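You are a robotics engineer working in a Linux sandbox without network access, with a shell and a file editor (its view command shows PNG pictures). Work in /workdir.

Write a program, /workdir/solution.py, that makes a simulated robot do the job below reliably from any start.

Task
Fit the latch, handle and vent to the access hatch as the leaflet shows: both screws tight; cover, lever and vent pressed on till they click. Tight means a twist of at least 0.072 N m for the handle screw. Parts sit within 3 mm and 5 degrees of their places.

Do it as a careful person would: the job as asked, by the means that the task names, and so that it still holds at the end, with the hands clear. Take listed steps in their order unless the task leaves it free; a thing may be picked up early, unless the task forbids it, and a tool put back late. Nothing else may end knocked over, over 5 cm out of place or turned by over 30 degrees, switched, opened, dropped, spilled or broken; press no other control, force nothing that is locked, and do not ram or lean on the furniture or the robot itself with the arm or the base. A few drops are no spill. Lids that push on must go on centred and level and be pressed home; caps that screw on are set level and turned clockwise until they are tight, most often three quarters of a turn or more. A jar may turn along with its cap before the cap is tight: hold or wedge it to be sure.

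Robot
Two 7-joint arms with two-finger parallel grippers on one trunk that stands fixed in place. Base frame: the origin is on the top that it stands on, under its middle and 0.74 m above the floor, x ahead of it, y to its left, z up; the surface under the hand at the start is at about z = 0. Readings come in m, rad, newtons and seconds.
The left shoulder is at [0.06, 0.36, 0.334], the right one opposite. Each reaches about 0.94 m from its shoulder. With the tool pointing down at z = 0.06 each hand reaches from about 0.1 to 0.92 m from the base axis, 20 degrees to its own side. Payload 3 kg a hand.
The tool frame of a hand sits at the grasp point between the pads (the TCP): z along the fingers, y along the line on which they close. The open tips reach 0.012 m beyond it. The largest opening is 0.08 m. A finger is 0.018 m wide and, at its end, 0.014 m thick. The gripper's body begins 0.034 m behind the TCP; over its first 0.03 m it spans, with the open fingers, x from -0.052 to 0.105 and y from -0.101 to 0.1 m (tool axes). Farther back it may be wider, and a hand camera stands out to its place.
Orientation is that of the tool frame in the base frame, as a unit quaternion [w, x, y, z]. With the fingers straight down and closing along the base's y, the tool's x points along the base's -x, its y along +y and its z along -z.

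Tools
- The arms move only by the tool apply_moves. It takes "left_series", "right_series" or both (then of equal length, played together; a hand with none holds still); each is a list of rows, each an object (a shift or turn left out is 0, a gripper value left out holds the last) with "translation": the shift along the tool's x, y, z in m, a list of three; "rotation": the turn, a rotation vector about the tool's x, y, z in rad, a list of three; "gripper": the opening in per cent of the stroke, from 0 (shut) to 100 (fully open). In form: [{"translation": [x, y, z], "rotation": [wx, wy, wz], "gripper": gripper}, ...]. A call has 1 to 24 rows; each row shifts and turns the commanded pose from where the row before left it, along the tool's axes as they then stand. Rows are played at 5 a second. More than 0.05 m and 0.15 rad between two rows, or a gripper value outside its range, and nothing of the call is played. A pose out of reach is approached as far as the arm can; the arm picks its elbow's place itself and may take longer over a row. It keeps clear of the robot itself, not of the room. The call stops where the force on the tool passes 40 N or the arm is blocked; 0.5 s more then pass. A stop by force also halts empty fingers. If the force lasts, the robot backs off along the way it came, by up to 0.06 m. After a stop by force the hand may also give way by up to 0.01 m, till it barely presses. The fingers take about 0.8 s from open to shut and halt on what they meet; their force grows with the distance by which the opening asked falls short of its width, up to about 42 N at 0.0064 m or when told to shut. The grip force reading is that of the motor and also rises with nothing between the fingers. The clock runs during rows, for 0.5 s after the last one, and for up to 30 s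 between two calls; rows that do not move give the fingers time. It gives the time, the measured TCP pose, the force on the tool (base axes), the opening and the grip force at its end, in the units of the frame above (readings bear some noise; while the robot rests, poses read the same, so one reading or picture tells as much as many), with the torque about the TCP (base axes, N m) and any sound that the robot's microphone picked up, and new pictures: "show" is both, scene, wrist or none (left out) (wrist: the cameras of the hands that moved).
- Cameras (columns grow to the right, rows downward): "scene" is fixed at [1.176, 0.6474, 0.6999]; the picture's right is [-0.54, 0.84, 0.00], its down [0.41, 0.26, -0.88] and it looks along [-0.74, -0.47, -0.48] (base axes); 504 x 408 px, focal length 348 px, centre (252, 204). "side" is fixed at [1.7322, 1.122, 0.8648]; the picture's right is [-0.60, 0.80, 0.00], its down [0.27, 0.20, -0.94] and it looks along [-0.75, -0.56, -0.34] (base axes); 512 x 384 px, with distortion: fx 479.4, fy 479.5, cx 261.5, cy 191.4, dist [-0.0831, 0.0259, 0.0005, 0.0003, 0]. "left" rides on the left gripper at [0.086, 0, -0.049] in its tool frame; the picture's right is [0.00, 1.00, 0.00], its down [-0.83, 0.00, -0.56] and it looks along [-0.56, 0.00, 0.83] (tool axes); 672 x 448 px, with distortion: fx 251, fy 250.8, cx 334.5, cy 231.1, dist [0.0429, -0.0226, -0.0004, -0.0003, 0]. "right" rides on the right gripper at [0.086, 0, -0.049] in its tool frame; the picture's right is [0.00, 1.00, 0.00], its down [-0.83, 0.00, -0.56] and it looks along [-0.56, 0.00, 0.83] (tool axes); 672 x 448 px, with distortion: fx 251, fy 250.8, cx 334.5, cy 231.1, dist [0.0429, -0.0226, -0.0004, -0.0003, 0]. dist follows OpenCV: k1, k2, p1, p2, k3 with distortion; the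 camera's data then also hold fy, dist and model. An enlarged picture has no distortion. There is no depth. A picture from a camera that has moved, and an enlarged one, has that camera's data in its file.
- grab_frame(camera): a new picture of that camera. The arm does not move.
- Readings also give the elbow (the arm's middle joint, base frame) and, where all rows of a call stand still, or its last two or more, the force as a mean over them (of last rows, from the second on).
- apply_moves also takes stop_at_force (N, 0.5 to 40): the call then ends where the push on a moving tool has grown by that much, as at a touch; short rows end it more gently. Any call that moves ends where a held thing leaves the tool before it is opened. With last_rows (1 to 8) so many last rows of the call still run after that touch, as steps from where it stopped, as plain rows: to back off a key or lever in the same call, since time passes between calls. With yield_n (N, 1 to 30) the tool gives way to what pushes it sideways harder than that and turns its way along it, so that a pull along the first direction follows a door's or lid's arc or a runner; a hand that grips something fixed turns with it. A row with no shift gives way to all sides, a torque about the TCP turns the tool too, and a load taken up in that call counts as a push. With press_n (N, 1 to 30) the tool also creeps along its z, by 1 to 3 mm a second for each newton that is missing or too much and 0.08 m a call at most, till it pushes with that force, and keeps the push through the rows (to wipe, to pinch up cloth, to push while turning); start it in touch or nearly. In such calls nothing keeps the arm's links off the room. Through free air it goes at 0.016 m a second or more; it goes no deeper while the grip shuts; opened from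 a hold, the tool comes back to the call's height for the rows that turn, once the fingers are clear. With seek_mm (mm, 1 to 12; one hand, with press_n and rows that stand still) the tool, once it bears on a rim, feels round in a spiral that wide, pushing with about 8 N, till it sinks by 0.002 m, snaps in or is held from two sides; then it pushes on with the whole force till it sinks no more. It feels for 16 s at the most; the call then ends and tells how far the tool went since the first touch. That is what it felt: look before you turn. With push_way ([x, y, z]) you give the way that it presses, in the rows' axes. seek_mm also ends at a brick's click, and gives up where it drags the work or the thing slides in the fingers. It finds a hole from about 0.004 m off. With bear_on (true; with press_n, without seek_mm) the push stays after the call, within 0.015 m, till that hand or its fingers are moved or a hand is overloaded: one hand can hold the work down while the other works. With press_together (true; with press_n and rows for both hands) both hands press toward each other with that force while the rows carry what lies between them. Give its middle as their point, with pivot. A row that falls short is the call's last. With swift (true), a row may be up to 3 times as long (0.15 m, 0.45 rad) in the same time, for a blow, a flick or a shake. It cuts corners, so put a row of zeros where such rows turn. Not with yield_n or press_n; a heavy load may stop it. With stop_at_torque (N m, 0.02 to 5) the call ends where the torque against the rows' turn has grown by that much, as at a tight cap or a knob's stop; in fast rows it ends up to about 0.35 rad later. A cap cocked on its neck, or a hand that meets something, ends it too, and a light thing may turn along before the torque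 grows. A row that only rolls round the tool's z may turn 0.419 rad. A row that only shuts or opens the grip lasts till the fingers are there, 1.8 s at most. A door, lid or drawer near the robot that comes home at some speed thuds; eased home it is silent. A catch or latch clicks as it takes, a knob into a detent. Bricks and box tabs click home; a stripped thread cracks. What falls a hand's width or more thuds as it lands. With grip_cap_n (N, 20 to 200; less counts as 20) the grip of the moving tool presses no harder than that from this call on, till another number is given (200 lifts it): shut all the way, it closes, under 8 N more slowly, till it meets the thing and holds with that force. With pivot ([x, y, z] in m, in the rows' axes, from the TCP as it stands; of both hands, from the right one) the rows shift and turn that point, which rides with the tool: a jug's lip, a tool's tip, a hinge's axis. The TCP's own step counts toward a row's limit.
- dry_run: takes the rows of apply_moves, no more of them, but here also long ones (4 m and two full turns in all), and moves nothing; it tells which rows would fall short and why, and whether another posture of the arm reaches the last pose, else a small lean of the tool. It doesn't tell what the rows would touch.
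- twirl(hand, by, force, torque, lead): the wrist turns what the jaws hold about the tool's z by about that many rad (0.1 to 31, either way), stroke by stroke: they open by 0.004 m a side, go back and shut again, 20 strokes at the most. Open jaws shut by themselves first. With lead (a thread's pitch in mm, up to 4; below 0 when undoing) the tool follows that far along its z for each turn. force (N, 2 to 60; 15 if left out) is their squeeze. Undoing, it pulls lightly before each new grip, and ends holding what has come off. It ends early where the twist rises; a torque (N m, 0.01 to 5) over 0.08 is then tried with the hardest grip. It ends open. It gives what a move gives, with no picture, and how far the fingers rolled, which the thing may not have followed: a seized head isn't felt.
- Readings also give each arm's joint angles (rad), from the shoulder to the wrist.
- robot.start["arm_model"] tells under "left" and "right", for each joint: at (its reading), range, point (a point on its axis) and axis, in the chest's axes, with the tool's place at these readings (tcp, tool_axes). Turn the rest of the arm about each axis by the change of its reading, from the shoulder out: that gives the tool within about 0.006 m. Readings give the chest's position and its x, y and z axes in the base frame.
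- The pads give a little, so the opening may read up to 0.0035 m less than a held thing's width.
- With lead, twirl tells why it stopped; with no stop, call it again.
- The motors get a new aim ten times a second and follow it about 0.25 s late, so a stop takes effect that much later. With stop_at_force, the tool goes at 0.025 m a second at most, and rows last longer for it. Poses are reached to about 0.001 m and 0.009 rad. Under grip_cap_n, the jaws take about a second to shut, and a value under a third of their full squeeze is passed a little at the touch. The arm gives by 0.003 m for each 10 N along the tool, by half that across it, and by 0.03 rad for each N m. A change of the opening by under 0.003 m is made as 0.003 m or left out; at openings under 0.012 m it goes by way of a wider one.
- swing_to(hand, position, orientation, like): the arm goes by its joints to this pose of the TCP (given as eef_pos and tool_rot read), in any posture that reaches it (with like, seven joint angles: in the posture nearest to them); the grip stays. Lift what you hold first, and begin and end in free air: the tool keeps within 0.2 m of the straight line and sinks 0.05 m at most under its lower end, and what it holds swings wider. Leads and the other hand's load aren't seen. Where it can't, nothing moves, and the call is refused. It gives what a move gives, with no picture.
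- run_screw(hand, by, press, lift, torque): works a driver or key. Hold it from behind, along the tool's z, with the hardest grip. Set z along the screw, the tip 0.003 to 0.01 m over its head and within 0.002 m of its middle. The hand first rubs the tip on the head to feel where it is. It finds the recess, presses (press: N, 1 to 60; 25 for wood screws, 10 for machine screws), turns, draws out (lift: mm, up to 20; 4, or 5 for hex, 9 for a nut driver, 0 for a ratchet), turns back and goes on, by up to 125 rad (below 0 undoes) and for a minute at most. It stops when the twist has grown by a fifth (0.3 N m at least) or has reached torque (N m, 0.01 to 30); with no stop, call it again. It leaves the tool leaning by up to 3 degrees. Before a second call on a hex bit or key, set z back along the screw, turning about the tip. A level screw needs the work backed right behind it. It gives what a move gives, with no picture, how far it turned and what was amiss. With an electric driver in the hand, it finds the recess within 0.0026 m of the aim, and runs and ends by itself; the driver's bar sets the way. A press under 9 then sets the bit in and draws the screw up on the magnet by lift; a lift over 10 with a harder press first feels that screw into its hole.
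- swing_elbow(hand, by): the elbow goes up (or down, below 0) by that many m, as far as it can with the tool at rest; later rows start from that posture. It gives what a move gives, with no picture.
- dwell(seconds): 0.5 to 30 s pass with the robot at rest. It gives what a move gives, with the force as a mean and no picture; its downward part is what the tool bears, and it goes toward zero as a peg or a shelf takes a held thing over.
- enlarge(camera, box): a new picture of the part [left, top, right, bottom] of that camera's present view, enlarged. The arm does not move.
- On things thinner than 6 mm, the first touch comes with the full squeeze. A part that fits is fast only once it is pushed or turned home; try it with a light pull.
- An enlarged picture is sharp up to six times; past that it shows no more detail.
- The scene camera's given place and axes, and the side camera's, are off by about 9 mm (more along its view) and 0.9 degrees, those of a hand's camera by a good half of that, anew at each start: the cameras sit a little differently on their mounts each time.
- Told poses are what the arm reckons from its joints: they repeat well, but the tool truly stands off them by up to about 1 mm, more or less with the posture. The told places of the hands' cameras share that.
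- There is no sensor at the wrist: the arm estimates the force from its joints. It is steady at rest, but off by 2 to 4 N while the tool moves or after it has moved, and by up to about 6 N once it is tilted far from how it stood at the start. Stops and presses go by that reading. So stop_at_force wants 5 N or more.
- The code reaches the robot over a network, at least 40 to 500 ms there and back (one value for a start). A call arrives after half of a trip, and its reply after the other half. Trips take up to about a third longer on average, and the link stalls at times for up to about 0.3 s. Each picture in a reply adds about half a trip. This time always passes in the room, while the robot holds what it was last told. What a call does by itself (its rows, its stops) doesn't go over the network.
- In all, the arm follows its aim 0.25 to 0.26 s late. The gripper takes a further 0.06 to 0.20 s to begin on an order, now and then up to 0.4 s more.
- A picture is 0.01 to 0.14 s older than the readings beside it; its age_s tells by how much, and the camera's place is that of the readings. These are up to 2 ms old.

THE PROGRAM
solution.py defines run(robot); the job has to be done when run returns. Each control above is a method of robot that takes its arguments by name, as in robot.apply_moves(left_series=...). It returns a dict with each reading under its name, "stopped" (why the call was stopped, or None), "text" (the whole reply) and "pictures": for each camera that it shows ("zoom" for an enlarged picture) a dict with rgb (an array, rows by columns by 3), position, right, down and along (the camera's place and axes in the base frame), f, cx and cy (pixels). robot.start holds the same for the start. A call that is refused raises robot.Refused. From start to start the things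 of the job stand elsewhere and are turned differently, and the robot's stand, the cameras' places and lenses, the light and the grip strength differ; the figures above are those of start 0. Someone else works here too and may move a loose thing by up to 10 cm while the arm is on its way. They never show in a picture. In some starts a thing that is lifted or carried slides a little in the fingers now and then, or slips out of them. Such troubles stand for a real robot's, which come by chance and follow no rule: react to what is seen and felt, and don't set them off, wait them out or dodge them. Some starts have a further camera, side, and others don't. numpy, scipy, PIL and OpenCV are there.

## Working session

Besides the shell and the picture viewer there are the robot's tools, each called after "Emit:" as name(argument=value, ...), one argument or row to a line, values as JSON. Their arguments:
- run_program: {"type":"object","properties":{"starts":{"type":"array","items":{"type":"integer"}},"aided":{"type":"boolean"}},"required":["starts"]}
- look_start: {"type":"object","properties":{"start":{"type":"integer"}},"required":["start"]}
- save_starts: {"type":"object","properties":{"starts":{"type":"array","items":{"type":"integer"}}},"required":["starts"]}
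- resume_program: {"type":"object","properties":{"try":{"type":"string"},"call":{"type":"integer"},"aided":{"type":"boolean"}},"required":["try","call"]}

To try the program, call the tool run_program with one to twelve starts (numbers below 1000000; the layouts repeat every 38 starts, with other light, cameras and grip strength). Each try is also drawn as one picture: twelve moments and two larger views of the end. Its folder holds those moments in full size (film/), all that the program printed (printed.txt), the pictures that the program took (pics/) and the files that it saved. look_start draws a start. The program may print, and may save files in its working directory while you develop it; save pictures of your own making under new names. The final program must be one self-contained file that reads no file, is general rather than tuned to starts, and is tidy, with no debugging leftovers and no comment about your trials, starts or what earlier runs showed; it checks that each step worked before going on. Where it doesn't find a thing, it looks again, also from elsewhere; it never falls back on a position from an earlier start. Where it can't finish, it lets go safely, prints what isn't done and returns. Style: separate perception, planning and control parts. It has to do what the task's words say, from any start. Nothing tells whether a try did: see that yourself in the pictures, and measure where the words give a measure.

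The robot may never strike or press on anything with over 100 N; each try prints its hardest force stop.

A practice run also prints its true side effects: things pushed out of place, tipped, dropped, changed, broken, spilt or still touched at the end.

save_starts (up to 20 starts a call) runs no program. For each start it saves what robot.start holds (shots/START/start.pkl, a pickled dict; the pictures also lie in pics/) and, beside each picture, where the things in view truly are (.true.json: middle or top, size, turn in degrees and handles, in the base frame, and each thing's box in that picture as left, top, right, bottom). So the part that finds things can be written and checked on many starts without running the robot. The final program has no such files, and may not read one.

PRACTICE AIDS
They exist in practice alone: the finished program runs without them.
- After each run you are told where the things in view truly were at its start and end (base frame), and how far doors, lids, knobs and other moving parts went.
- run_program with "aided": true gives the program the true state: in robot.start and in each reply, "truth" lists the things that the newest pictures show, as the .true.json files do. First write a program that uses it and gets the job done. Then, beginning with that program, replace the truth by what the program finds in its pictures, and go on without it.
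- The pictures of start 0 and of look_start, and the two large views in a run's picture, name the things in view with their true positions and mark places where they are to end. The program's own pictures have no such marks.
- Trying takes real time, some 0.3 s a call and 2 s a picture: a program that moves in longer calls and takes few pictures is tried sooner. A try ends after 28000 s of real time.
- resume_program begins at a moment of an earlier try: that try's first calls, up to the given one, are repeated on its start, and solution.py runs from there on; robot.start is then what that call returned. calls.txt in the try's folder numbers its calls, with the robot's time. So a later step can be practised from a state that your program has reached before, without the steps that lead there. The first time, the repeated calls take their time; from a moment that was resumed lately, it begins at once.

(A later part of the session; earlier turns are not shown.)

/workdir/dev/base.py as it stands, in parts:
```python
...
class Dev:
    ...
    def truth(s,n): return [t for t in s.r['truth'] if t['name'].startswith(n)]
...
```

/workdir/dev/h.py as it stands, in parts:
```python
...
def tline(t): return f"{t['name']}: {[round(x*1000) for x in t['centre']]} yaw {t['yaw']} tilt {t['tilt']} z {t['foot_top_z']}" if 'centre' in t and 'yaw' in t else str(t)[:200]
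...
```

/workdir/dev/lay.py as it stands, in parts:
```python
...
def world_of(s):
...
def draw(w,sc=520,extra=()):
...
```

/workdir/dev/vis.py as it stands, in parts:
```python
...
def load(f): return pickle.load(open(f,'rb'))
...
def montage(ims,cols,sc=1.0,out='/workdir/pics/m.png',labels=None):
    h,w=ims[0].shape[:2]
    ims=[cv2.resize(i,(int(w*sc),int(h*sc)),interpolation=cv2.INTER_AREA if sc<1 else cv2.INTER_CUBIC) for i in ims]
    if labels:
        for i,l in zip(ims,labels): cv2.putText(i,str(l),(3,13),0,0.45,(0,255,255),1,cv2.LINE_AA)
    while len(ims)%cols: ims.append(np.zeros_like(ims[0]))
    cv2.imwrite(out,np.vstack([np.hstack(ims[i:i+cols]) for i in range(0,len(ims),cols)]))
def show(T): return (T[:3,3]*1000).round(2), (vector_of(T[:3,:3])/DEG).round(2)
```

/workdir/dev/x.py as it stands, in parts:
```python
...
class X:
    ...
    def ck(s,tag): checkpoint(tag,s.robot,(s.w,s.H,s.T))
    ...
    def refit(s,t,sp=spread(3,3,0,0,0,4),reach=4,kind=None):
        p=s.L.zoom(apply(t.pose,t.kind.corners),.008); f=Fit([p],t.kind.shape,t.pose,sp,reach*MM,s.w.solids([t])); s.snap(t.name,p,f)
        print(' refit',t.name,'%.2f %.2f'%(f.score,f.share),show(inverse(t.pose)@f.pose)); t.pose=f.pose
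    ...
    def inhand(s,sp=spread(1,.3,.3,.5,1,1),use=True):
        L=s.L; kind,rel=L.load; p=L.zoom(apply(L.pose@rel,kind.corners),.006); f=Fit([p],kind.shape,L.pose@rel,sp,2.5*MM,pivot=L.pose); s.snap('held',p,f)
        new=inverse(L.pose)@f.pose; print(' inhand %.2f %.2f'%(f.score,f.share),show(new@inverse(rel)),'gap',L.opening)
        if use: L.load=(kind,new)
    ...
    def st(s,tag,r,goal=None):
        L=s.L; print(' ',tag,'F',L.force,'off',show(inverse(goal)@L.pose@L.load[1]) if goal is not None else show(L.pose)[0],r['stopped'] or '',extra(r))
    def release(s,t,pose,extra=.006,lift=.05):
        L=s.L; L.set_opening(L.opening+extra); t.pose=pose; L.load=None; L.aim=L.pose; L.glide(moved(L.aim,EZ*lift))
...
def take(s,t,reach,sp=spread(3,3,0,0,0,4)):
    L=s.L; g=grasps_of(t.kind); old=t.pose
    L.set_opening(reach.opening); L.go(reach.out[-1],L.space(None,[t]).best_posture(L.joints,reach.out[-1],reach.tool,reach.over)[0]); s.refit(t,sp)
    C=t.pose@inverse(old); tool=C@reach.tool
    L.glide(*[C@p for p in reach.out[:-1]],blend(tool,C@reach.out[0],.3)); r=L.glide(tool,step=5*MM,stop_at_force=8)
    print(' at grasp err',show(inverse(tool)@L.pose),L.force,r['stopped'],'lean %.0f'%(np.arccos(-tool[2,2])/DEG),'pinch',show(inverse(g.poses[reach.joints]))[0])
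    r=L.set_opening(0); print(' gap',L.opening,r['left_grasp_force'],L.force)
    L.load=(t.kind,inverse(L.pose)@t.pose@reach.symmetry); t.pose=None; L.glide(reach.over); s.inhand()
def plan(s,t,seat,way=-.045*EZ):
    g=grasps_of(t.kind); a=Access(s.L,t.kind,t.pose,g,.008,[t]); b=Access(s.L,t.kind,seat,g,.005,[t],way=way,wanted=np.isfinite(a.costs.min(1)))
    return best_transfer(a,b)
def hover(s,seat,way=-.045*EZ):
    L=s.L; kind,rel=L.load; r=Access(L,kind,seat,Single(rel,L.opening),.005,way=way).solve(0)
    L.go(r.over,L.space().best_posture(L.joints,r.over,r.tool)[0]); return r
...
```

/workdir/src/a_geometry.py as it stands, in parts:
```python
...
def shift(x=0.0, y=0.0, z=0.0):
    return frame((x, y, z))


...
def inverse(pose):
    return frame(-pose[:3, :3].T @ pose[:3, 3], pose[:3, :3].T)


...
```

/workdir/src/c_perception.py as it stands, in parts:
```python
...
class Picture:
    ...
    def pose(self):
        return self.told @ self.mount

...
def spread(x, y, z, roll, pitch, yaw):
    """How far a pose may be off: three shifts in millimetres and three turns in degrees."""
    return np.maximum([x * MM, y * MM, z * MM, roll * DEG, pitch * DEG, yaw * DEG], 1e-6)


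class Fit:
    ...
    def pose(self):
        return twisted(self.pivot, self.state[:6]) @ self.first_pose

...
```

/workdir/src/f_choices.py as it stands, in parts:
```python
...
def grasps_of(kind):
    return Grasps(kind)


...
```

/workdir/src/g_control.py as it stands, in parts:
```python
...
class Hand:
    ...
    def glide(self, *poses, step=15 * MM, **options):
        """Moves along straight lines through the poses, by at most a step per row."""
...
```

```bash
cd /workdir; cat src/g_control.py dev/h.py dev/x.py dev/exp.py dev/lay.py dev/vis.py dev/lib.py stub.py
```

```text
# ======================================================================================
# Control: one arm with its gripper and camera
# ======================================================================================

class Hand:
    FULL_OPENING = 0.08
    CAMERA_AXES = axes_from((-0.5623, 0, 0.8269), (-0.8269, 0, -0.5623))

    def __init__(self, robot, side, world):
        self.robot, self.side, self.world = robot, side, world
        self.arm = Arm(robot.start, side)
        self.load = None
        self.held = None
        self.read(robot.start)
        self.aim = self.pose
        first = robot.start["pictures"][side]
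        self.lens = Picture(first)
        self.told_mount = frame(apply(inverse(self.pose), first["position"]), self.CAMERA_AXES)
        self.mount = np.eye(4)
        self.calibrated = False

    def read(self, reply):
        w, x, y, z = reply[f"{self.side}_tool_rot"]
        self.pose = frame(reply[f"{self.side}_eef_pos"], Rotation.from_quat([x, y, z, w]).as_matrix())
        self.joints = np.array(reply[f"{self.side}_joint angles"])
        self.opening = reply[f"{self.side}_finger_gap"]
        self.force = np.array(reply[f"{self.side}_wrist_force"])
        centres = self.arm.spheres(self.arm.links(self.joints[None]))[0]
        self.world.arms[self.side] = ([(True, frame(c), np.full(3, r + 0.02)) for c, r in zip(centres, self.arm.radii)]
                                      + [(False, self.pose @ shift(0.025, 0, -0.08), np.array([0.11, 0.13, 0.12]))])
        return reply

    def space(self, opening=None, without=()):
        return Space(self.world, self.arm, self.opening if opening is None else opening, self.load, without)

    def camera_at(self, pose):
        return pose @ self.told_mount @ self.mount

    def go(self, pose, posture=None):
        """Swings through free air to the pose."""
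        space = self.space()
        if posture is None:
            posture = space.best_posture(self.joints, pose)[0]
        route = None if posture is None else space.route(self.joints, posture)
        if route is None:
            raise Trouble("there is no free way for the arm")
        for joints in route[:-1]:
            self.swing(self.arm.forward(joints), joints)
        self.swing(pose, route[-1])

    def swing(self, pose, joints, halvings=2):
        x, y, z, w = Rotation.from_matrix(pose[:3, :3]).as_quat()
        try:
            reply = self.read(self.robot.swing_to(hand=self.side, position=pose[:3, 3].tolist(),
                                                  orientation=[w, x, y, z], like=joints.tolist()))
        except self.robot.Refused as refusal:
            if not halvings:
                raise Trouble(f"a swing was refused ({refusal})") from None
            half_way = (self.joints + joints) / 2
            self.swing(self.arm.forward(half_way), half_way, halvings - 1)
            return self.swing(pose, joints, halvings - 1)
        self.settle(pose, reply)
        if reply["stopped"] or difference(self.pose, pose)[0] > 5 * MM:
            raise Trouble(f"a swing did not arrive ({reply['stopped']})")

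    def settle(self, wanted, reply):
        """Keeps track of the pose that the motors aim at."""
        distance, angle = difference(self.pose, wanted)
        self.aim = self.pose if reply["stopped"] or distance > 8 * MM or angle > 0.1 else wanted

    def play(self, rows, **options):
        return self.read(self.robot.apply_moves(**{f"{self.side}_series": rows}, **options))

    def glide(self, *poses, step=15 * MM, **options):
        """Moves along straight lines through the poses, by at most a step per row."""
        path = [self.aim]
        for pose in poses:
            distance, angle = difference(path[-1], pose)
            count = max(1, math.ceil(max(distance / step, angle / min(8 * step, 0.14))))
            path += [blend(path[-1], pose, (i + 1) / count) for i in range(count)]
        for first in range(0, len(path) - 1, 24):
            part = path[first:first + 25]
            steps = [inverse(a) @ b for a, b in zip(part, part[1:])]
            reply = self.play([{"translation": s[:3, 3].tolist(), "rotation": vector_of(s[:3, :3]).tolist()}
                               for s in steps], **options)
            self.settle(part[-1], reply)
            if reply["stopped"]:
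                break
        return reply

    def set_opening(self, opening, **options):
        return self.play([{"gripper": float(np.clip(100 * opening / self.FULL_OPENING, 0, 100))}], **options)

    def zoom(self, points, margin=0.0):
        """An enlarged picture of the part of the view that holds the points."""
        pixels, depth = self.lens.project(np.array(points), self.camera_at(self.pose))
        low, high = np.clip([pixels.min(0), pixels.max(0)], 0, self.lens.size)
        half = (high - low) / 2 + margin * self.lens.focal / depth.min()
        half = self.lens.size / 2 * np.clip((2 * half / self.lens.size).max(), 1 / 6, 1)
        middle = np.clip((low + high) / 2, half, self.lens.size - half)
        reply = self.robot.enlarge(camera=self.side, box=[*(middle - half).tolist(), *(middle + half).tolist()])
        picture = Picture(reply["pictures"]["zoom"], self.mount)
        self.pose = picture.tool = picture.told @ inverse(self.told_mount)
        picture.in_the_way = hand_shape(self.opening).placed(self.pose)[:9]
        return picture
# dev harness: counting proxy, checkpoints, truth conversion
from vis import *
class Proxy:
    def __init__(s,robot,n0=0,verbose=False):
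        s._r=robot; s.start=robot.start; s.Refused=robot.Refused; s.n=n0; s.truth={}; s.verbose=verbose; s.last=robot.start; s.note(robot.start)
    def note(s,r):
        for t in r.get('truth') or []:
            k=t['name']
            if k=='handle screw': continue
            s.truth[k]=t
        sc=[t for t in r.get('truth') or [] if t['name']=='handle screw']
        if sc: s.truth['screws']=sc
    def __getattr__(s,name):
        if name.startswith('_'): raise AttributeError(name)
        f=getattr(s._r,name)
        def call(**k):
            try: r=f(**k)
            except s.Refused as e:
                h=k.get('hand','left'); print('REFUSED',name,{a:np.round(b,3).tolist() if not isinstance(b,str) and a[-6:]!='series' else '' for a,b in k.items()},'from',s.last.get(h+'_joint angles'),s.last.get(h+'_eef_pos'),e); raise
            s.n+=1; s.note(r)
            with open('log.pkl','ab') as o: pickle.dump((s.n,name,k,{a:b for a,b in r.items() if a!='pictures'}),o)
            if 't' in r: s.last=r
            if s.verbose and name not in('enlarge',): print('   #',s.n,name,r.get('t'),r.get('stopped') or '',extra(r))
            return r
        return call
import re
def extra(r):
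    L=[l for l in r['text'].split('\n') if not re.match(r'(t:|left_|right_|left joints|right joints|chest|head|truth|stopped)',l.strip()) and l.strip()]
    return ' | '.join(L)[:400]
NAMES=dict(hatch='access hatch',latch='tubular latch',spindle='square spindle',cassette='spring cassette',plate='inner rose plate',cover='rose cover',lever='lever handle',vent='round vent',driver='electric cross screwdriver')
def tpose(n,t):
    c=t['centre']; y=t['yaw']*DEG
    if n=='hatch': return flat(c[0],c[1],0,y+np.pi)@shift(y=.0045)
    if n=='latch': return flat(c[0],c[1],0,y+np.pi)@shift(y=-.026)
    if n=='spindle': return flat(*c,y)
    if n=='lever': return flat(c[0],c[1],c[2]-.022,y+np.pi/2)@shift(x=-.051)
    if n=='driver': return flat(c[0],c[1],.006,y+np.pi)
    return flat(c[0],c[1],0,y)
def tline(t): return f"{t['name']}: {[round(x*1000) for x in t['centre']]} yaw {t['yaw']} tilt {t['tilt']} z {t['foot_top_z']}" if 'centre' in t and 'yaw' in t else str(t)[:200]
def keep(tag,pic):
    os.makedirs('my',exist_ok=True); pickle.dump(pic,open(f'my/{tag}.pkl','wb'))
    cv2.imwrite(f'my/{tag}.png',np.clip(pic.rgb[...,::-1]*1.4,0,255).astype('u1'))
def checkpoint(tag,robot,state):
    os.makedirs('my',exist_ok=True)
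    class P(pickle.Pickler):
        def persistent_id(s,o):
            if o is robot: return 'robot'
            if isinstance(o,Kind): return 'K'+o.name
    P(open(f'my/ck_{tag}.pkl','wb')).dump((robot.n,robot.truth,state)); print('CHECKPOINT',tag,'call',robot.n,'t',robot.last['t'])
def restore(path,robot):
    import lib
    class U(pickle.Unpickler):
        def persistent_load(s,p): return robot if p=='robot' else getattr(lib,p[1:].upper())
    n,tr,state=U(open(path,'rb')).load(); robot.n=n; robot.truth.update(tr); return state
from h import *
class X:
    def __init__(s,robot,ck=None):
        s.robot=robot=Proxy(robot); s.t0=time.time(); s.k=0
        if ck: s.w,s.H,s.T=restore(ck,robot); s.L=s.H['left']; return
        w=s.w=World(); H=s.H={k:Hand(robot,k,w) for k in('left','right')}; L=s.L=H['left']
        d=robot.truth[NAMES['driver']]; w.bench=flat(d['centre'][0]-.001,d['centre'][1]-.001,0,(d['yaw']-180)*DEG)
        T=s.T={n:Thing(n,globals()[n.upper()],tpose(n,robot.truth[k])) for n,k in NAMES.items() if k in robot.truth}; w.things=list(T.values())
        for i,t in enumerate(robot.truth.get('screws',[])):
            P=SCREW.lying(SCREW.ups[0],0,0,0); a=math.atan2(P[1,2],P[0,2])
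            T[f'screw{i}']=Thing('screw',SCREW,SCREW.lying(SCREW.ups[0],*t['centre'][:2],(t['yaw']+90)*DEG-a)); w.things.append(T[f'screw{i}'])
        H['right'].go(plan_rest(H['right']))
        hatch=T['hatch']; pics=[]; eyes=[]
        top=apply(hatch.pose,[[x,y,.055] for x in(-.125,.125) for y in(-.095,.095)])
        rec=apply(hatch.pose@SPINDLE_AXIS,[[x,y,.055] for x in(-.035,.035) for y in(-.035,.057)])
        for pts,dist,sl in((top,.3,25),(top,.3,25),(rec,.16,35),(rec,.16,35),(rec,.16,35)):
            pose,q=plan_view(L,pts,dist,sl*DEG,eyes); L.go(pose,q); p=L.zoom(pts,.012); pics.append(p); eyes.append(place_of(p.pose))
        for reach in(10,2):
            f=Fit(pics,HATCH.shape,hatch.pose,spread(5,5,0,0,0,2),reach*MM,w.solids([hatch]),mount_spread=spread(5,5,5,.5,.5,.5)); L.mount[:]=L.mount@f.mount_change; hatch.pose=f.pose
        print('mount',show(L.mount),show(hatch.pose),f.score)
    def ck(s,tag): checkpoint(tag,s.robot,(s.w,s.H,s.T))
    def snap(s,tag,p,fit=None):
        s.k+=1; keep(f'{s.k:02d}_{tag}',p)
        if fit: cv2.imwrite(f'my/{s.k:02d}_{tag}.png',overlay(p,fit.shape,fit.pose,blockers=fit.blockers,gain=1.4))
    def refit(s,t,sp=spread(3,3,0,0,0,4),reach=4,kind=None):
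        p=s.L.zoom(apply(t.pose,t.kind.corners),.008); f=Fit([p],t.kind.shape,t.pose,sp,reach*MM,s.w.solids([t])); s.snap(t.name,p,f)
        print(' refit',t.name,'%.2f %.2f'%(f.score,f.share),show(inverse(t.pose)@f.pose)); t.pose=f.pose
    def rehatch(s,pts=None):
        t=s.T['hatch']; pts=apply(t.pose@SPINDLE_AXIS,[[x,y,.055] for x in(-.04,.04) for y in(-.04,.06)]) if pts is None else pts
        p=s.L.zoom(pts,.008); bl=s.w.solids([t])+(s.L.load[0].shape.placed(s.L.pose@s.L.load[1]) if s.L.load else [])
        f=Fit([p],HATCH.shape,t.pose,spread(2,2,0,0,0,.3),2*MM,bl,pivot=t.pose@SPINDLE_AXIS); s.snap('hatch',p,f)
        print(' rehatch %.2f %.2f'%(f.score,f.share),show(inverse(t.pose@SPINDLE_AXIS)@f.pose@SPINDLE_AXIS)); t.pose=f.pose
    def inhand(s,sp=spread(1,.3,.3,.5,1,1),use=True):
        L=s.L; kind,rel=L.load; p=L.zoom(apply(L.pose@rel,kind.corners),.006); f=Fit([p],kind.shape,L.pose@rel,sp,2.5*MM,pivot=L.pose); s.snap('held',p,f)
        new=inverse(L.pose)@f.pose; print(' inhand %.2f %.2f'%(f.score,f.share),show(new@inverse(rel)),'gap',L.opening)
        if use: L.load=(kind,new)
    def options(s,t,base,syms,rel,lift=.04,opening=.08):
        return [(0,[moved(base@S@rel,EZ*lift),base@S@rel],S) for S in syms]
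    def pick(s,t,grasp,width,syms=None,lift=.05,sp=spread(3,3,0,0,0,4)):
        L=s.L; op=min(.08,width+.016); space=L.space(op,[t]); syms=syms or t.kind.symmetries
        opts=[o for o in s.options(t,t.pose,syms,grasp,lift) if space.hand_gaps([o[1][1]])[0]>0]
        _,q,o=cheapest(space,L.joints,opts); S=o[2]; L.set_opening(op); L.go(o[1][0],q); s.refit(t,sp)
        g=t.pose@S@grasp; L.glide(moved(g,EZ*.012)); L.glide(g,step=4*MM); print(' at grasp err',show(inverse(g)@L.pose),L.force)
        r=L.set_opening(0); print(' gap',L.opening,r['left_grasp_force'],L.force)
        L.load=(t.kind,inverse(L.pose)@t.pose@S); t.pose=None; L.glide(moved(L.aim,EZ*lift)); s.inhand()
    def over(s,goal,way,back,syms=None):
        L=s.L; kind,rel=L.load; space=L.space(); syms=syms or kind.symmetries
        opts=[]
        for S in syms:
            g=goal@S@inverse(rel); hv=space.lifted(moved(g,-way*back))
            if space.hand_gaps([moved(g,-way*.02*(abs(way[2])<.5))])[0]>-.003 and hv is not None: opts.append((0,[hv,g],S))
        _,q,o=cheapest(space,L.joints,opts); L.go(o[1][0],q); return o[2]
    def rel(s,n):
        t=s.robot.truth[NAMES[n]]; h=s.robot.truth[NAMES['hatch']]; c=apply(inverse(tpose('hatch',h)),t['centre'])
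        print('  TRUTH',n,(c*1000).round(1),'yaw',t['yaw']-h['yaw'],'tilt',t['tilt'],t['foot_top_z'],'hatch',h['centre'],h['yaw'])
    def st(s,tag,r,goal=None):
        L=s.L; print(' ',tag,'F',L.force,'off',show(inverse(goal)@L.pose@L.load[1]) if goal is not None else show(L.pose)[0],r['stopped'] or '',extra(r))
    def release(s,t,pose,extra=.006,lift=.05):
        L=s.L; L.set_opening(L.opening+extra); t.pose=pose; L.load=None; L.aim=L.pose; L.glide(moved(L.aim,EZ*lift))
def top(z,yaw=0,x=0,y=0): return frame((x,y,z),downward(yaw))
class Single:
    def __init__(s,rel,width): s.poses=inverse(rel)[None]; s.widths=np.array([width]); s.costs=np.zeros(1)
def take(s,t,reach,sp=spread(3,3,0,0,0,4)):
    L=s.L; g=grasps_of(t.kind); old=t.pose
    L.set_opening(reach.opening); L.go(reach.out[-1],L.space(None,[t]).best_posture(L.joints,reach.out[-1],reach.tool,reach.over)[0]); s.refit(t,sp)
    C=t.pose@inverse(old); tool=C@reach.tool
    L.glide(*[C@p for p in reach.out[:-1]],blend(tool,C@reach.out[0],.3)); r=L.glide(tool,step=5*MM,stop_at_force=8)
    print(' at grasp err',show(inverse(tool)@L.pose),L.force,r['stopped'],'lean %.0f'%(np.arccos(-tool[2,2])/DEG),'pinch',show(inverse(g.poses[reach.joints]))[0])
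    r=L.set_opening(0); print(' gap',L.opening,r['left_grasp_force'],L.force)
    L.load=(t.kind,inverse(L.pose)@t.pose@reach.symmetry); t.pose=None; L.glide(reach.over); s.inhand()
def plan(s,t,seat,way=-.045*EZ):
    g=grasps_of(t.kind); a=Access(s.L,t.kind,t.pose,g,.008,[t]); b=Access(s.L,t.kind,seat,g,.005,[t],way=way,wanted=np.isfinite(a.costs.min(1)))
    return best_transfer(a,b)
def hover(s,seat,way=-.045*EZ):
    L=s.L; kind,rel=L.load; r=Access(L,kind,seat,Single(rel,L.opening),.005,way=way).solve(0)
    L.go(r.over,L.space().best_posture(L.joints,r.over,r.tool)[0]); return r
def tool_for(s,pose): return pose@inverse(s.L.load[1])
X.take=take; X.plan=plan; X.hover=hover; X.tool=tool_for
from x import *
def run(robot):
    s=X(robot); L=s.L; T=s.T; h=T['hatch']; s.inhand=lambda sp=spread(1,.3,1,.5,1,1),f=s.inhand: f(sp)
    seat=lambda back=0: h.pose@shift(-.062,.0377+back,.0235)
    t=T['latch']; way=-h.pose[:3,1]; _,a,b=s.plan(t,seat(.027),way*.058); s.take(t,a)
    s.hover(seat(.027),way*.058); s.inhand()
    r=L.glide(s.tool(seat(.078)))
    r=L.glide(s.tool(seat(.027)),step=5*MM,stop_at_force=10); s.st('in',r,seat())
    s.release(t,L.pose@L.load[1],.012)
    L.set_opening(.024)
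    p0=t.pose@top(.0135,-np.pi/2,y=.0603+.009+.006); p1=seat()@top(.0135,-np.pi/2,y=.0603+.009)
    if difference(p0,L.pose)[1]>2: p0=p0@turn(EZ,np.pi); p1=p1@turn(EZ,np.pi)
    L.glide(moved(p0,EZ*.05),p0)
    r=L.glide(p1,step=3*MM,stop_at_force=8)
    L.glide(p0,moved(p0,EZ*.05)); t.pose=seat(); s.rel('latch'); s.ck('latch')
    t=T['spindle']; seat=lambda z=0: h.pose@SPINDLE_AXIS@shift(z=.054+z)
    _,a,b=s.plan(t,seat()); s.take(t,a,spread(2,2,.3,3,3,5)); print(L.joints); r=s.hover(seat()); S=r.symmetry; s.rehatch(); s.inhand()
    r=L.glide(s.tool(seat(.028)@S))
    r=L.glide(s.tool(seat(-.02)@S),step=5*MM,stop_at_force=8); s.st('in',r,seat()@S)
    s.release(t,seat()@S); s.refit(t,spread(1,1,.1,.1,.1,3)); print(show(inverse(seat()@S)@t.pose)); s.rel('spindle'); s.ck('spindle')
    for n,z0,deep in(('cassette',.0525,.0015),('plate',.0535,.003)):
        t=T[n]; seat=lambda z=0: h.pose@SPINDLE_AXIS@shift(z=z0+z)
        _,a,b=s.plan(t,seat(-.001)); s.take(t,a); r=s.hover(seat()); S=r.symmetry; s.rehatch(); s.inhand()
        r=L.glide(s.tool(seat(-deep)@S),step=5*MM,stop_at_force=8); s.st('in',r,seat()@S)
        s.release(t,L.pose@L.load[1],.005); s.refit(t,spread(.5,.5,5,1,1,1),8); print(show(inverse(h.pose@SPINDLE_AXIS@S)@t.pose)); s.rel(n); s.rel('spindle'); s.ck(n)
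    for n in('screw0','screw1'):
        t=T[n]; c=t.middle; pts=c+np.array([[.02,.02,0],[-.02,-.02,0],[.02,-.02,0],[-.02,.02,0]]); L.set_opening(.08); L.go(*plan_view(L,pts,.16)); p=L.zoom(pts)
        fs=[Fit([p],SCREW.shape,SCREW.lying(SCREW.ups[0],c[0],c[1],a),spread(3,3,0,0,0,15),4*MM) for a in np.arange(12)*np.pi/6]; f=max(fs,key=lambda f:f.score); t.pose=f.pose; s.snap(n,p,f); print(n,f.score,show(f.pose))
    s.ck('screws')
from h import *
import glob
def truths(s):
    th={}
    for f in glob.glob(f'/workdir/shots/{s}/pics/*.true.json'):
        for t in json.load(open(f))['things']:
            if 'size' in t: th[(t['name'],tuple(t['centre']))]=t
    return list(th.values())
def screw_pose(t):
    y=t['yaw']*DEG+np.pi/2   # head direction
    return SCREW.lying(SCREW.ups[0],t['centre'][0],t['centre'][1],0), y
def world_of(s):
    d=load(f'/workdir/shots/{s}/start.pkl'); tr=truths(s); by={t['name']:t for t in tr}
    class R: start=d
    w=World(); H={k:Hand(R,k,w) for k in('left','right')}
    dr=by[NAMES['driver']]; w.bench=flat(dr['centre'][0],dr['centre'][1],0,(dr['yaw']-180)*DEG)@shift(-.0005,-.001)
    T={n:Thing(n,globals()[n.upper()],tpose(n,by[k])) for n,k in NAMES.items() if k in by}
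    if 'spindle' not in T: T['spindle']=Thing('spindle',SPINDLE,w.bench@SPINDLE_IN_HOLDER)
    if 'lever' in T and by[NAMES['lever']]['tilt']>5: T.pop('lever')
    for i,t in enumerate(t for t in tr if t['name']=='handle screw'):
        P=SCREW.lying(SCREW.ups[0],0,0,0); a=math.atan2(P[1,2],P[0,2])
        T[f'screw{i}']=Thing('screw',SCREW,SCREW.lying(SCREW.ups[0],*t['centre'][:2],(t['yaw']+90)*DEG-a))
    w.things=list(T.values())
    main='left' if abs(yaw_of(w.bench))<.3 else 'right'; o=H['right' if main=='left' else 'left']
    P=plan_rest(o); q=o.space().best_posture(o.joints,P)[0]
    x,y,z,ww=Rotation.from_matrix(P[:3,:3]).as_quat(); k=o.side
    o.read({k+'_tool_rot':[ww,x,y,z],k+'_eef_pos':P[:3,3],k+'_joint angles':q,k+'_finger_gap':.08,k+'_wrist_force':[0,0,0]})
    return w,H[main],T
def draw(w,sc=520,extra=()):
    im=np.full((int(.5*sc),int(.76*sc),3),255,'u1'); B=inverse(w.bench)
    px=lambda P:np.round(np.c_[(apply(B,P)[:,0]+.17)*sc,(.32-apply(B,P)[:,1])*sc]*8).astype('i4')
    def sol(solids,col,fill=False):
        for so in solids:
            sh=Shape(); sh.solids=[so]; hull=cv2.convexHull(px(sh.corners()))
            (cv2.fillPoly(im,[hull],col,cv2.LINE_AA,3) if fill else cv2.polylines(im,[hull],True,col,1,cv2.LINE_AA,3))
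    sol(SURROUNDINGS.placed(w.bench)[1:],(180,180,180)); sol(HOLDERS.placed(w.bench),(40,90,160))
    cv2.polylines(im,[px(apply(w.bench,[[-.1,-.1,0],[.57,-.1,0],[.57,.27,0],[-.1,.27,0]]))],True,(200,220,200),1,cv2.LINE_AA,3)
    for t in w.things:
        if t.pose is not None: sol(t.kind.shape.placed(t.pose),dict(screw=(0,0,255),latch=(0,180,220),plate=(200,100,0),cover=(200,0,200),vent=(0,120,0)).get(t.name,(0,0,0)),t.name in('screw','cassette'))
    if w.things: sol([(True,w.things[0].pose@VENT_AXIS,np.array([.0225,.0225,.01])),(False,w.things[0].pose@SPINDLE_AXIS,np.array([.0267,.0267,.01]))],(120,120,120))
    sol(extra,(255,0,0))
    return im
from lib import *
def load(f): return pickle.load(open(f,'rb'))
def overlay(pic,shape,pose,camera=None,blockers=(),im=None,gain=1.5,col=(0,255,0)):
    if im is None: im=np.clip(pic.rgb[...,::-1]*gain,0,255).astype('u1').copy()
    m=EdgeMatches(pic,pic.pose if camera is None else camera,shape,pose,1*MM,blockers)
    for p in m.pixels: cv2.circle(im,(int(p[0]*16),int(p[1]*16)),16,col,-1,cv2.LINE_AA,4)
    return im
def montage(ims,cols,sc=1.0,out='/workdir/pics/m.png',labels=None):
    h,w=ims[0].shape[:2]
    ims=[cv2.resize(i,(int(w*sc),int(h*sc)),interpolation=cv2.INTER_AREA if sc<1 else cv2.INTER_CUBIC) for i in ims]
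    if labels:
        for i,l in zip(ims,labels): cv2.putText(i,str(l),(3,13),0,0.45,(0,255,255),1,cv2.LINE_AA)
    while len(ims)%cols: ims.append(np.zeros_like(ims[0]))
    cv2.imwrite(out,np.vstack([np.hstack(ims[i:i+cols]) for i in range(0,len(ims),cols)]))
def show(T): return (T[:3,3]*1000).round(2), (vector_of(T[:3,:3])/DEG).round(2)
import glob as _g
for _f in sorted(_g.glob('/workdir/src/*.py')):
    exec(compile(open(_f).read(),_f,'exec'))
import pickle,json,time,os,sys
np.set_printoptions(precision=4, suppress=True, linewidth=170)
import sys
sys.path.insert(0,'/workdir/dev')
exec(open('/workdir/dev/exp.py').read())
```

View /workdir/runs/014_start12/film.png

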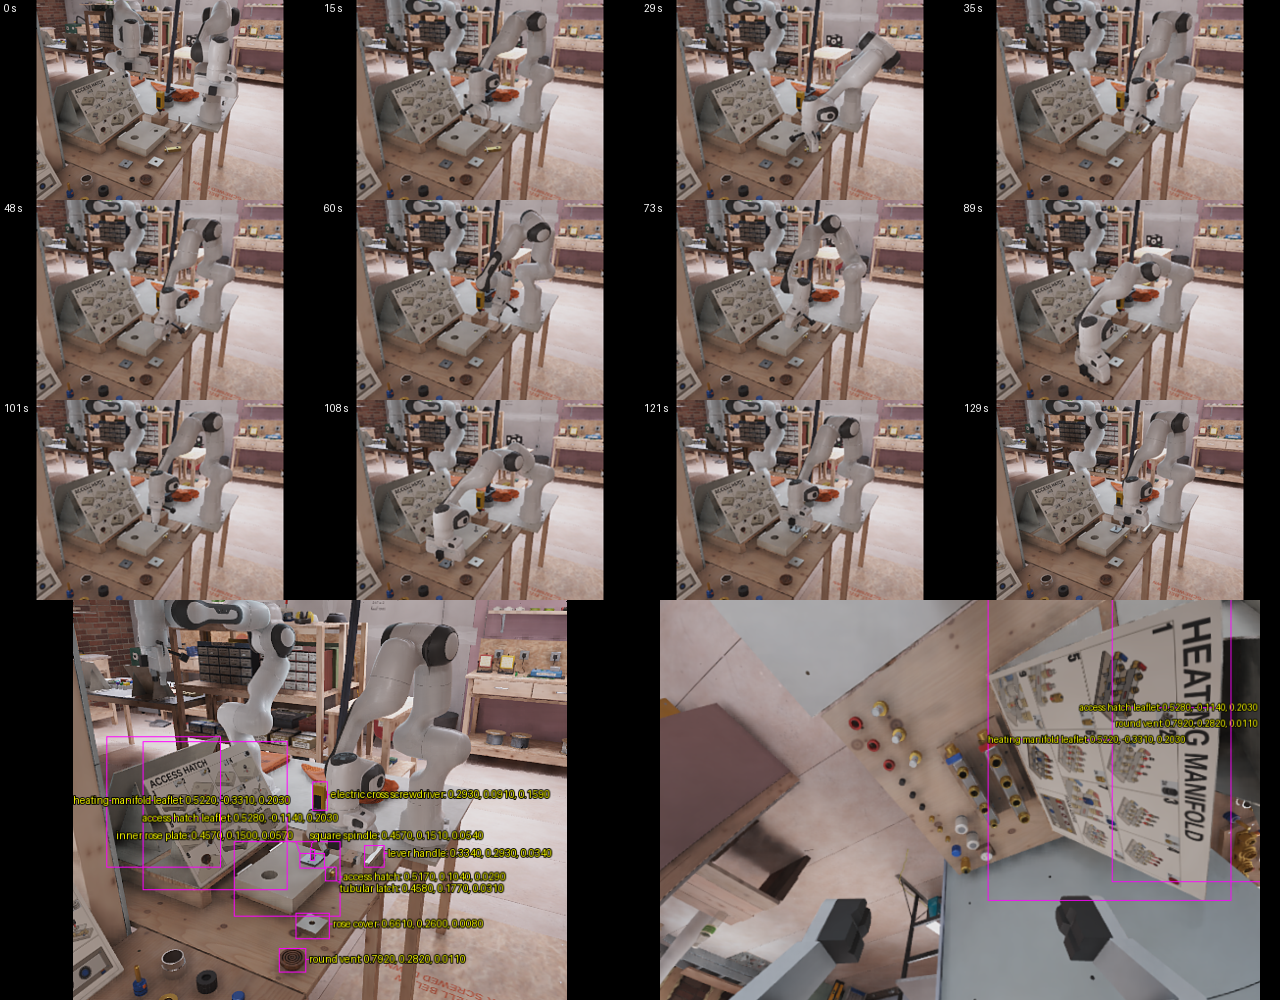

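```bash
cd /workdir; cat > dev/t2.py <<'E'
from lay import *
ims=[]
for s in range(38):
    w,h,T=world_of(s); ims.append(draw(w,400))
montage(ims,6,1.0,labels=list(range(38)))
E
cd dev; python3 t2.py; ls ../runs; cat ../runs/014_start12/printed.txt | tail -30
```

```text
003_start3
004_start11
005_start12
006_start15
007_start17
008_start12
009_start12
010_start12
011_start12
012_start12
013_start12
014_start12
(array([-0.61, -0.77,  0.02]), array([0.01, 0.01, 1.23]))
  TRUTH spindle [-62.4  39.3  54. ] yaw 0.0 tilt 0 [0.018, 0.09] hatch [0.517, 0.104, 0.029] 177.0
CHECKPOINT spindle call 50 t 75.0
 refit cassette 0.86 1.00 (array([ 0.17, -0.08,  0.  ]), array([ 0.  , -0.  ,  0.63]))
 at grasp err (array([-0.39, -0.38, -0.05]), array([ 0.1 , -0.13,  0.06])) [0.7 1.  1.7] None lean 0 pinch [0.   0.   7.75]
 gap 0.0223 45.1 [0.7 0.8 1.8]
 inhand 0.84 0.78 (array([-0.34, -0.37, -1.  ]), array([-0.12,  1.  , -0.01])) gap 0.0223
 rehatch 0.94 0.49 (array([ 0.08, -0.11,  0.  ]), array([0.  , 0.  , 0.01]))
 inhand 0.88 0.78 (array([-0.02, -0.  ,  0.01]), array([ 0.03, -0.03, -0.  ])) gap 0.0223
  in F [-0.2  0.  -0.3] off (array([-0.18,  0.15,  1.61]), array([0.08, 0.03, 0.16]))  
 refit cassette 0.27 0.61 (array([ 0.12, -0.09,  0.51]), array([1.68, 0.37, 0.02]))
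(array([ -0.06,   0.06, -50.38]), array([1.76, 0.4 , 0.18]))
  TRUTH cassette [-62.4  39.3  45. ] yaw -240.0 tilt 0 [0.041, 0.05] hatch [0.517, 0.104, 0.029] 177.0
  TRUTH spindle [-62.4  39.3  54. ] yaw 0.0 tilt 0 [0.018, 0.09] hatch [0.517, 0.104, 0.029] 177.0
CHECKPOINT cassette call 65 t 101.3
 refit plate 0.76 1.00 (array([ 0.8 , -0.62,  0.  ]), array([ 0.  , -0.  , -0.46]))
 at grasp err (array([ 0.12,  0.28, -0.05]), array([-0.11, -0.  ,  0.02])) [1.  0.1 1. ] None lean 0 pinch [ 0.    0.   16.65]
 gap 0.0512 45.2 [1.1 0.2 1.2]
 inhand 0.92 0.91 (array([ 0.11,  0.28, -1.15]), array([-0.16, -0.29, -0.12])) gap 0.0512
 rehatch 0.96 0.22 (array([0.06, 0.5 , 0.  ]), array([ 0. ,  0. , -0.1]))
 inhand 0.90 0.91 (array([0.02, 0.01, 0.01]), array([ 0.01,  0.15, -0.07])) gap 0.0512
  in F [0.8 0.4 2.4] off (array([ 0.25, -0.28, -1.06]), array([0.03, 0.21, 0.41]))  
 refit plate 0.88 0.72 (array([-0.64,  0.14, -0.26]), array([ 0.09, -0.34,  0.02]))
(array([-0.39, -0.14, 52.19]), array([ 0.13, -0.12,  0.43]))
  TRUTH plate [-62.3  38.3  57. ] yaw -180.0 tilt 0 [0.052, 0.062] hatch [0.517, 0.104, 0.029] 177.0
  TRUTH spindle [-62.4  39.3  54. ] yaw 0.0 tilt 0 [0.018, 0.09] hatch [0.517, 0.104, 0.029] 177.0
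CHECKPOINT plate call 81 t 122.0
screw0 0.7298322642439699 (array([444.66, 285.75,   5.01]), array([114.21, -35.06, 102.47]))
screw1 0.6768232949354205 (array([445.78, 232.53,   5.01]), array([ 62.92, -80.28,  56.45]))
CHECKPOINT screws call 88 t 128.3Traceback (most recent call last):
  File "/workdir/dev/t2.py", line 4, in <module>
    w,h,T=world_of(s); ims.append(draw(w,400))
          ~~~~~~~~^^^
  File "/workdir/dev/lay.py", line 16, in world_of
    dr=by[NAMES['driver']]; w.bench=flat(dr['centre'][0],dr['centre'][1],0,(dr['yaw']-180)*DEG)@shift(-.0005,-.001)
       ~~^^^^^^^^^^^^^^^^^
KeyError: 'electric cross screwdriver'
```

```bash
cd /workdir; cat > dev/t2.py <<'E'
from lay import *
ims=[];lab=[]
for s in range(38):
    try: w,h,T=world_of(s)
    except KeyError: continue
    ims.append(draw(w,400)); lab.append(s)
montage(ims,6,1.0,labels=lab); print(lab)
E
cd dev; python3 t2.py
```

```text
[0, 1, 2, 3, 4, 5, 6, 7, 8, 9, 10, 11, 12, 13, 14, 15, 16, 18, 19, 20, 21, 22, 23, 24, 25, 26, 27, 28, 29, 30, 31, 32, 33, 34, 35, 36, 37]
```

View /workdir/pics/m.png

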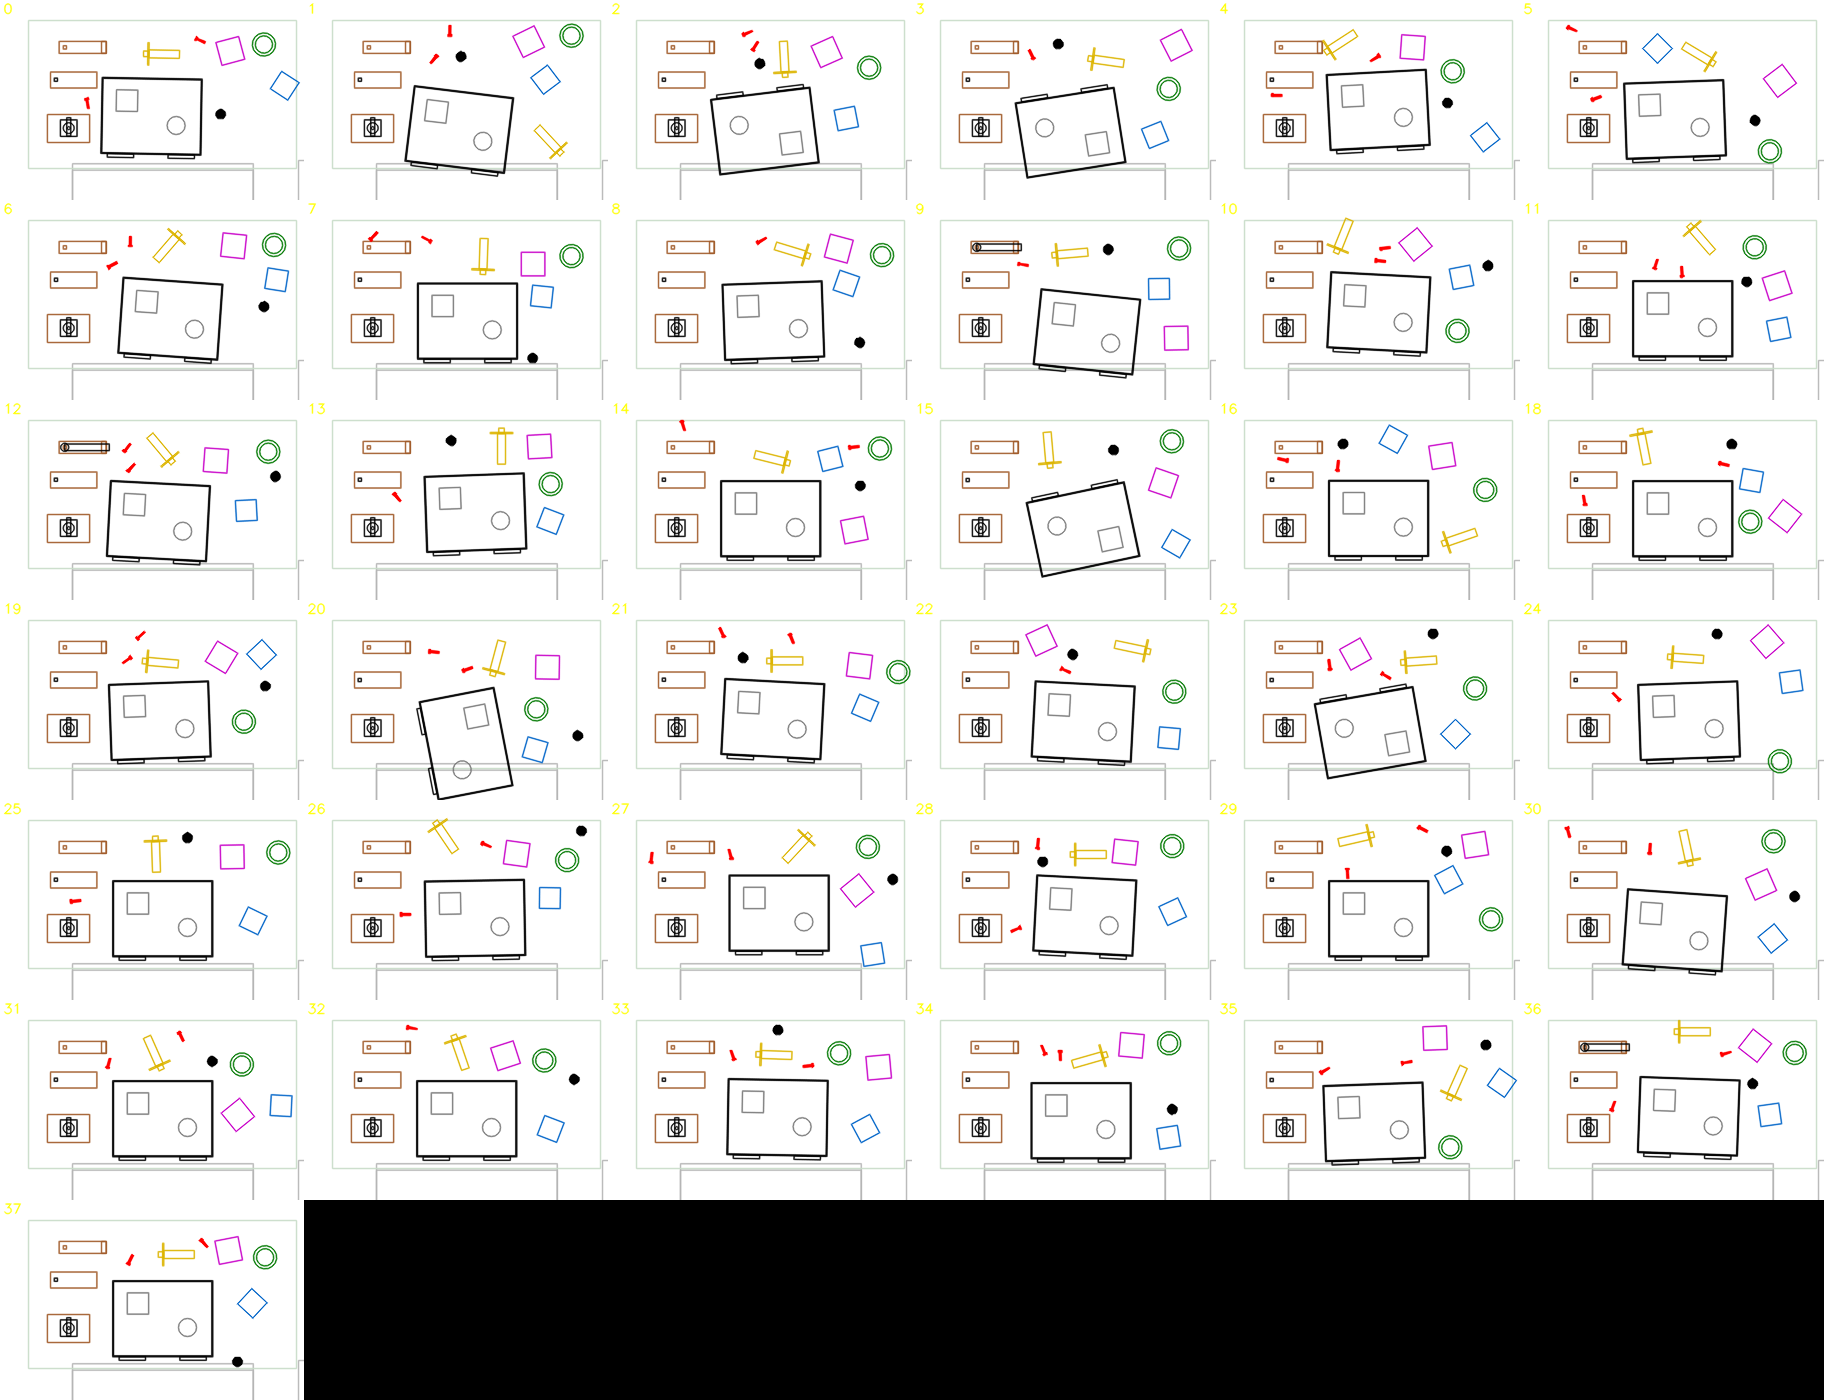

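```bash
cd /workdir; cp dev/exp.py dev/exp_a.py; cat > dev/exp.py <<'E'
from x import *
def run(robot):
    s=X(robot,'/workdir/runs/014_start12/my/ck_screws.pkl'); L=s.L; T=s.T; h=T['hatch']; s.inhand=lambda sp=spread(1,.3,1,3,6,3),f=s.inhand: f(sp)
    print(L.pose[:3,3], s.robot.start['left_eef_pos'])
    for n,sx in(('screw0',-1),('screw1',1)):
        t=T[n]; seat=lambda z=0: T['plate'].pose@shift(sx*SCREW_PITCH*np.sign(T['plate'].pose[0,0]),0,.0098+.012+z)
        t0=time.time(); p=s.plan(t,seat(),-.018*EZ); print(n,'plan',time.time()-t0, p and p[0])
        if p is None: continue
        _,a,b=p; print('leans',np.arccos(-a.tool[2,2])/DEG,np.arccos(-b.tool[2,2])/DEG,show(inverse(grasps_of(SCREW).poses[a.joints])))
        s.take(t,a,spread(2,2,0,0,0,8)); r=s.hover(seat(),-.018*EZ); S=r.symmetry; s.refit(T['plate'],spread(1,1,0,0,0,1),2); s.inhand()
        r=L.glide(s.tool(seat(.013)@S)); s.inhand()
        r=L.glide(s.tool(seat(.013)@S))
        r=L.glide(s.tool(seat(0)@S),step=3*MM,stop_at_force=8); s.st('in',r,seat()@S); s.inhand()
        s.release(t,L.pose@L.load[1],.005); s.refit(t,spread(.5,.5,8,3,3,1),8); print(show(inverse(h.pose@SPINDLE_AXIS)@t.pose)); print([tline(x) for x in s.robot.truth['screws']]); s.ck(n)
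E
cat dev/x.py | grep -n "def take" ; cat runs/014_start12/calls.txt | tail -3
```

```text
63:def take(s,t,reach,sp=spread(3,3,0,0,0,4)):
86 127.2 s apply_moves
87 128.3 s swing_to
88 128.4 s enlarge
```

Emit:
resume_program(
  try="014_start12",
  call=88,
  aided=true,
)

```text
start 12: the program ran to its end; ended at 130 s after 0 calls; force stops 0; side effects: none; picture: runs/015_start12/film.png
truly, at the start (base frame, m): access hatch middle [0.517, 0.104, 0.029], turned 177.0 degrees; tubular latch middle [0.525, 0.288, 0.009], turned 40.0 degrees; square spindle middle [0.261, 0.212, 0.04], turned 180.0 degrees; spring cassette middle [0.81, 0.22, 0.005], turned -17.0 degrees; inner rose plate middle [0.737, 0.135, 0.005], turned 3.0 degrees; handle screw middle [0.439, 0.292, 0.003], turned 143.0 degrees; handle screw middle [0.449, 0.242, 0.003], turned 136.0 degrees; rose cover middle [0.661, 0.26, 0.008], turned -94.0 degrees; lever handle middle [0.334, 0.293, 0.034], turned -90.0 degrees; round vent middle [0.792, 0.282, 0.011], turned -180.0 degrees; access hatch leaflet middle [0.528, -0.114, 0.203], turned 180.0 degrees; electric cross screwdriver middle [0.293, 0.091, 0.159], turned 180.0 degrees; heating manifold leaflet middle [0.522, -0.331, 0.203], turned 0.0 degrees
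truly, at the end (base frame, m): access hatch middle [0.517, 0.104, 0.029], turned 177.0 degrees; tubular latch middle [0.458, 0.177, 0.031], turned 177.0 degrees; square spindle middle [0.457, 0.151, 0.054], turned 177.0 degrees; spring cassette middle [0.457, 0.15, 0.045], turned -63.0 degrees; inner rose plate middle [0.457, 0.149, 0.057], turned -3.0 degrees; handle screw middle [0.439, 0.291, 0.003], turned -152.0 degrees; handle screw middle [0.449, 0.242, 0.003], turned 136.0 degrees; rose cover middle [0.661, 0.26, 0.008], turned -94.0 degrees; lever handle middle [0.334, 0.293, 0.034], turned -90.0 degrees; round vent middle [0.792, 0.282, 0.011], turned -180.0 degrees; electric cross screwdriver middle [0.293, 0.091, 0.159], turned 180.0 degrees; access hatch leaflet middle [0.528, -0.114, 0.203], turned 180.0 degrees; heating manifold leaflet middle [0.522, -0.331, 0.203], turned 0.0 degrees
[0.4598 0.242  0.0981] [0.4598, 0.242, 0.098]
screw0 plan 4.802876234054565 None
screw1 plan 3.9378066062927246 None
```

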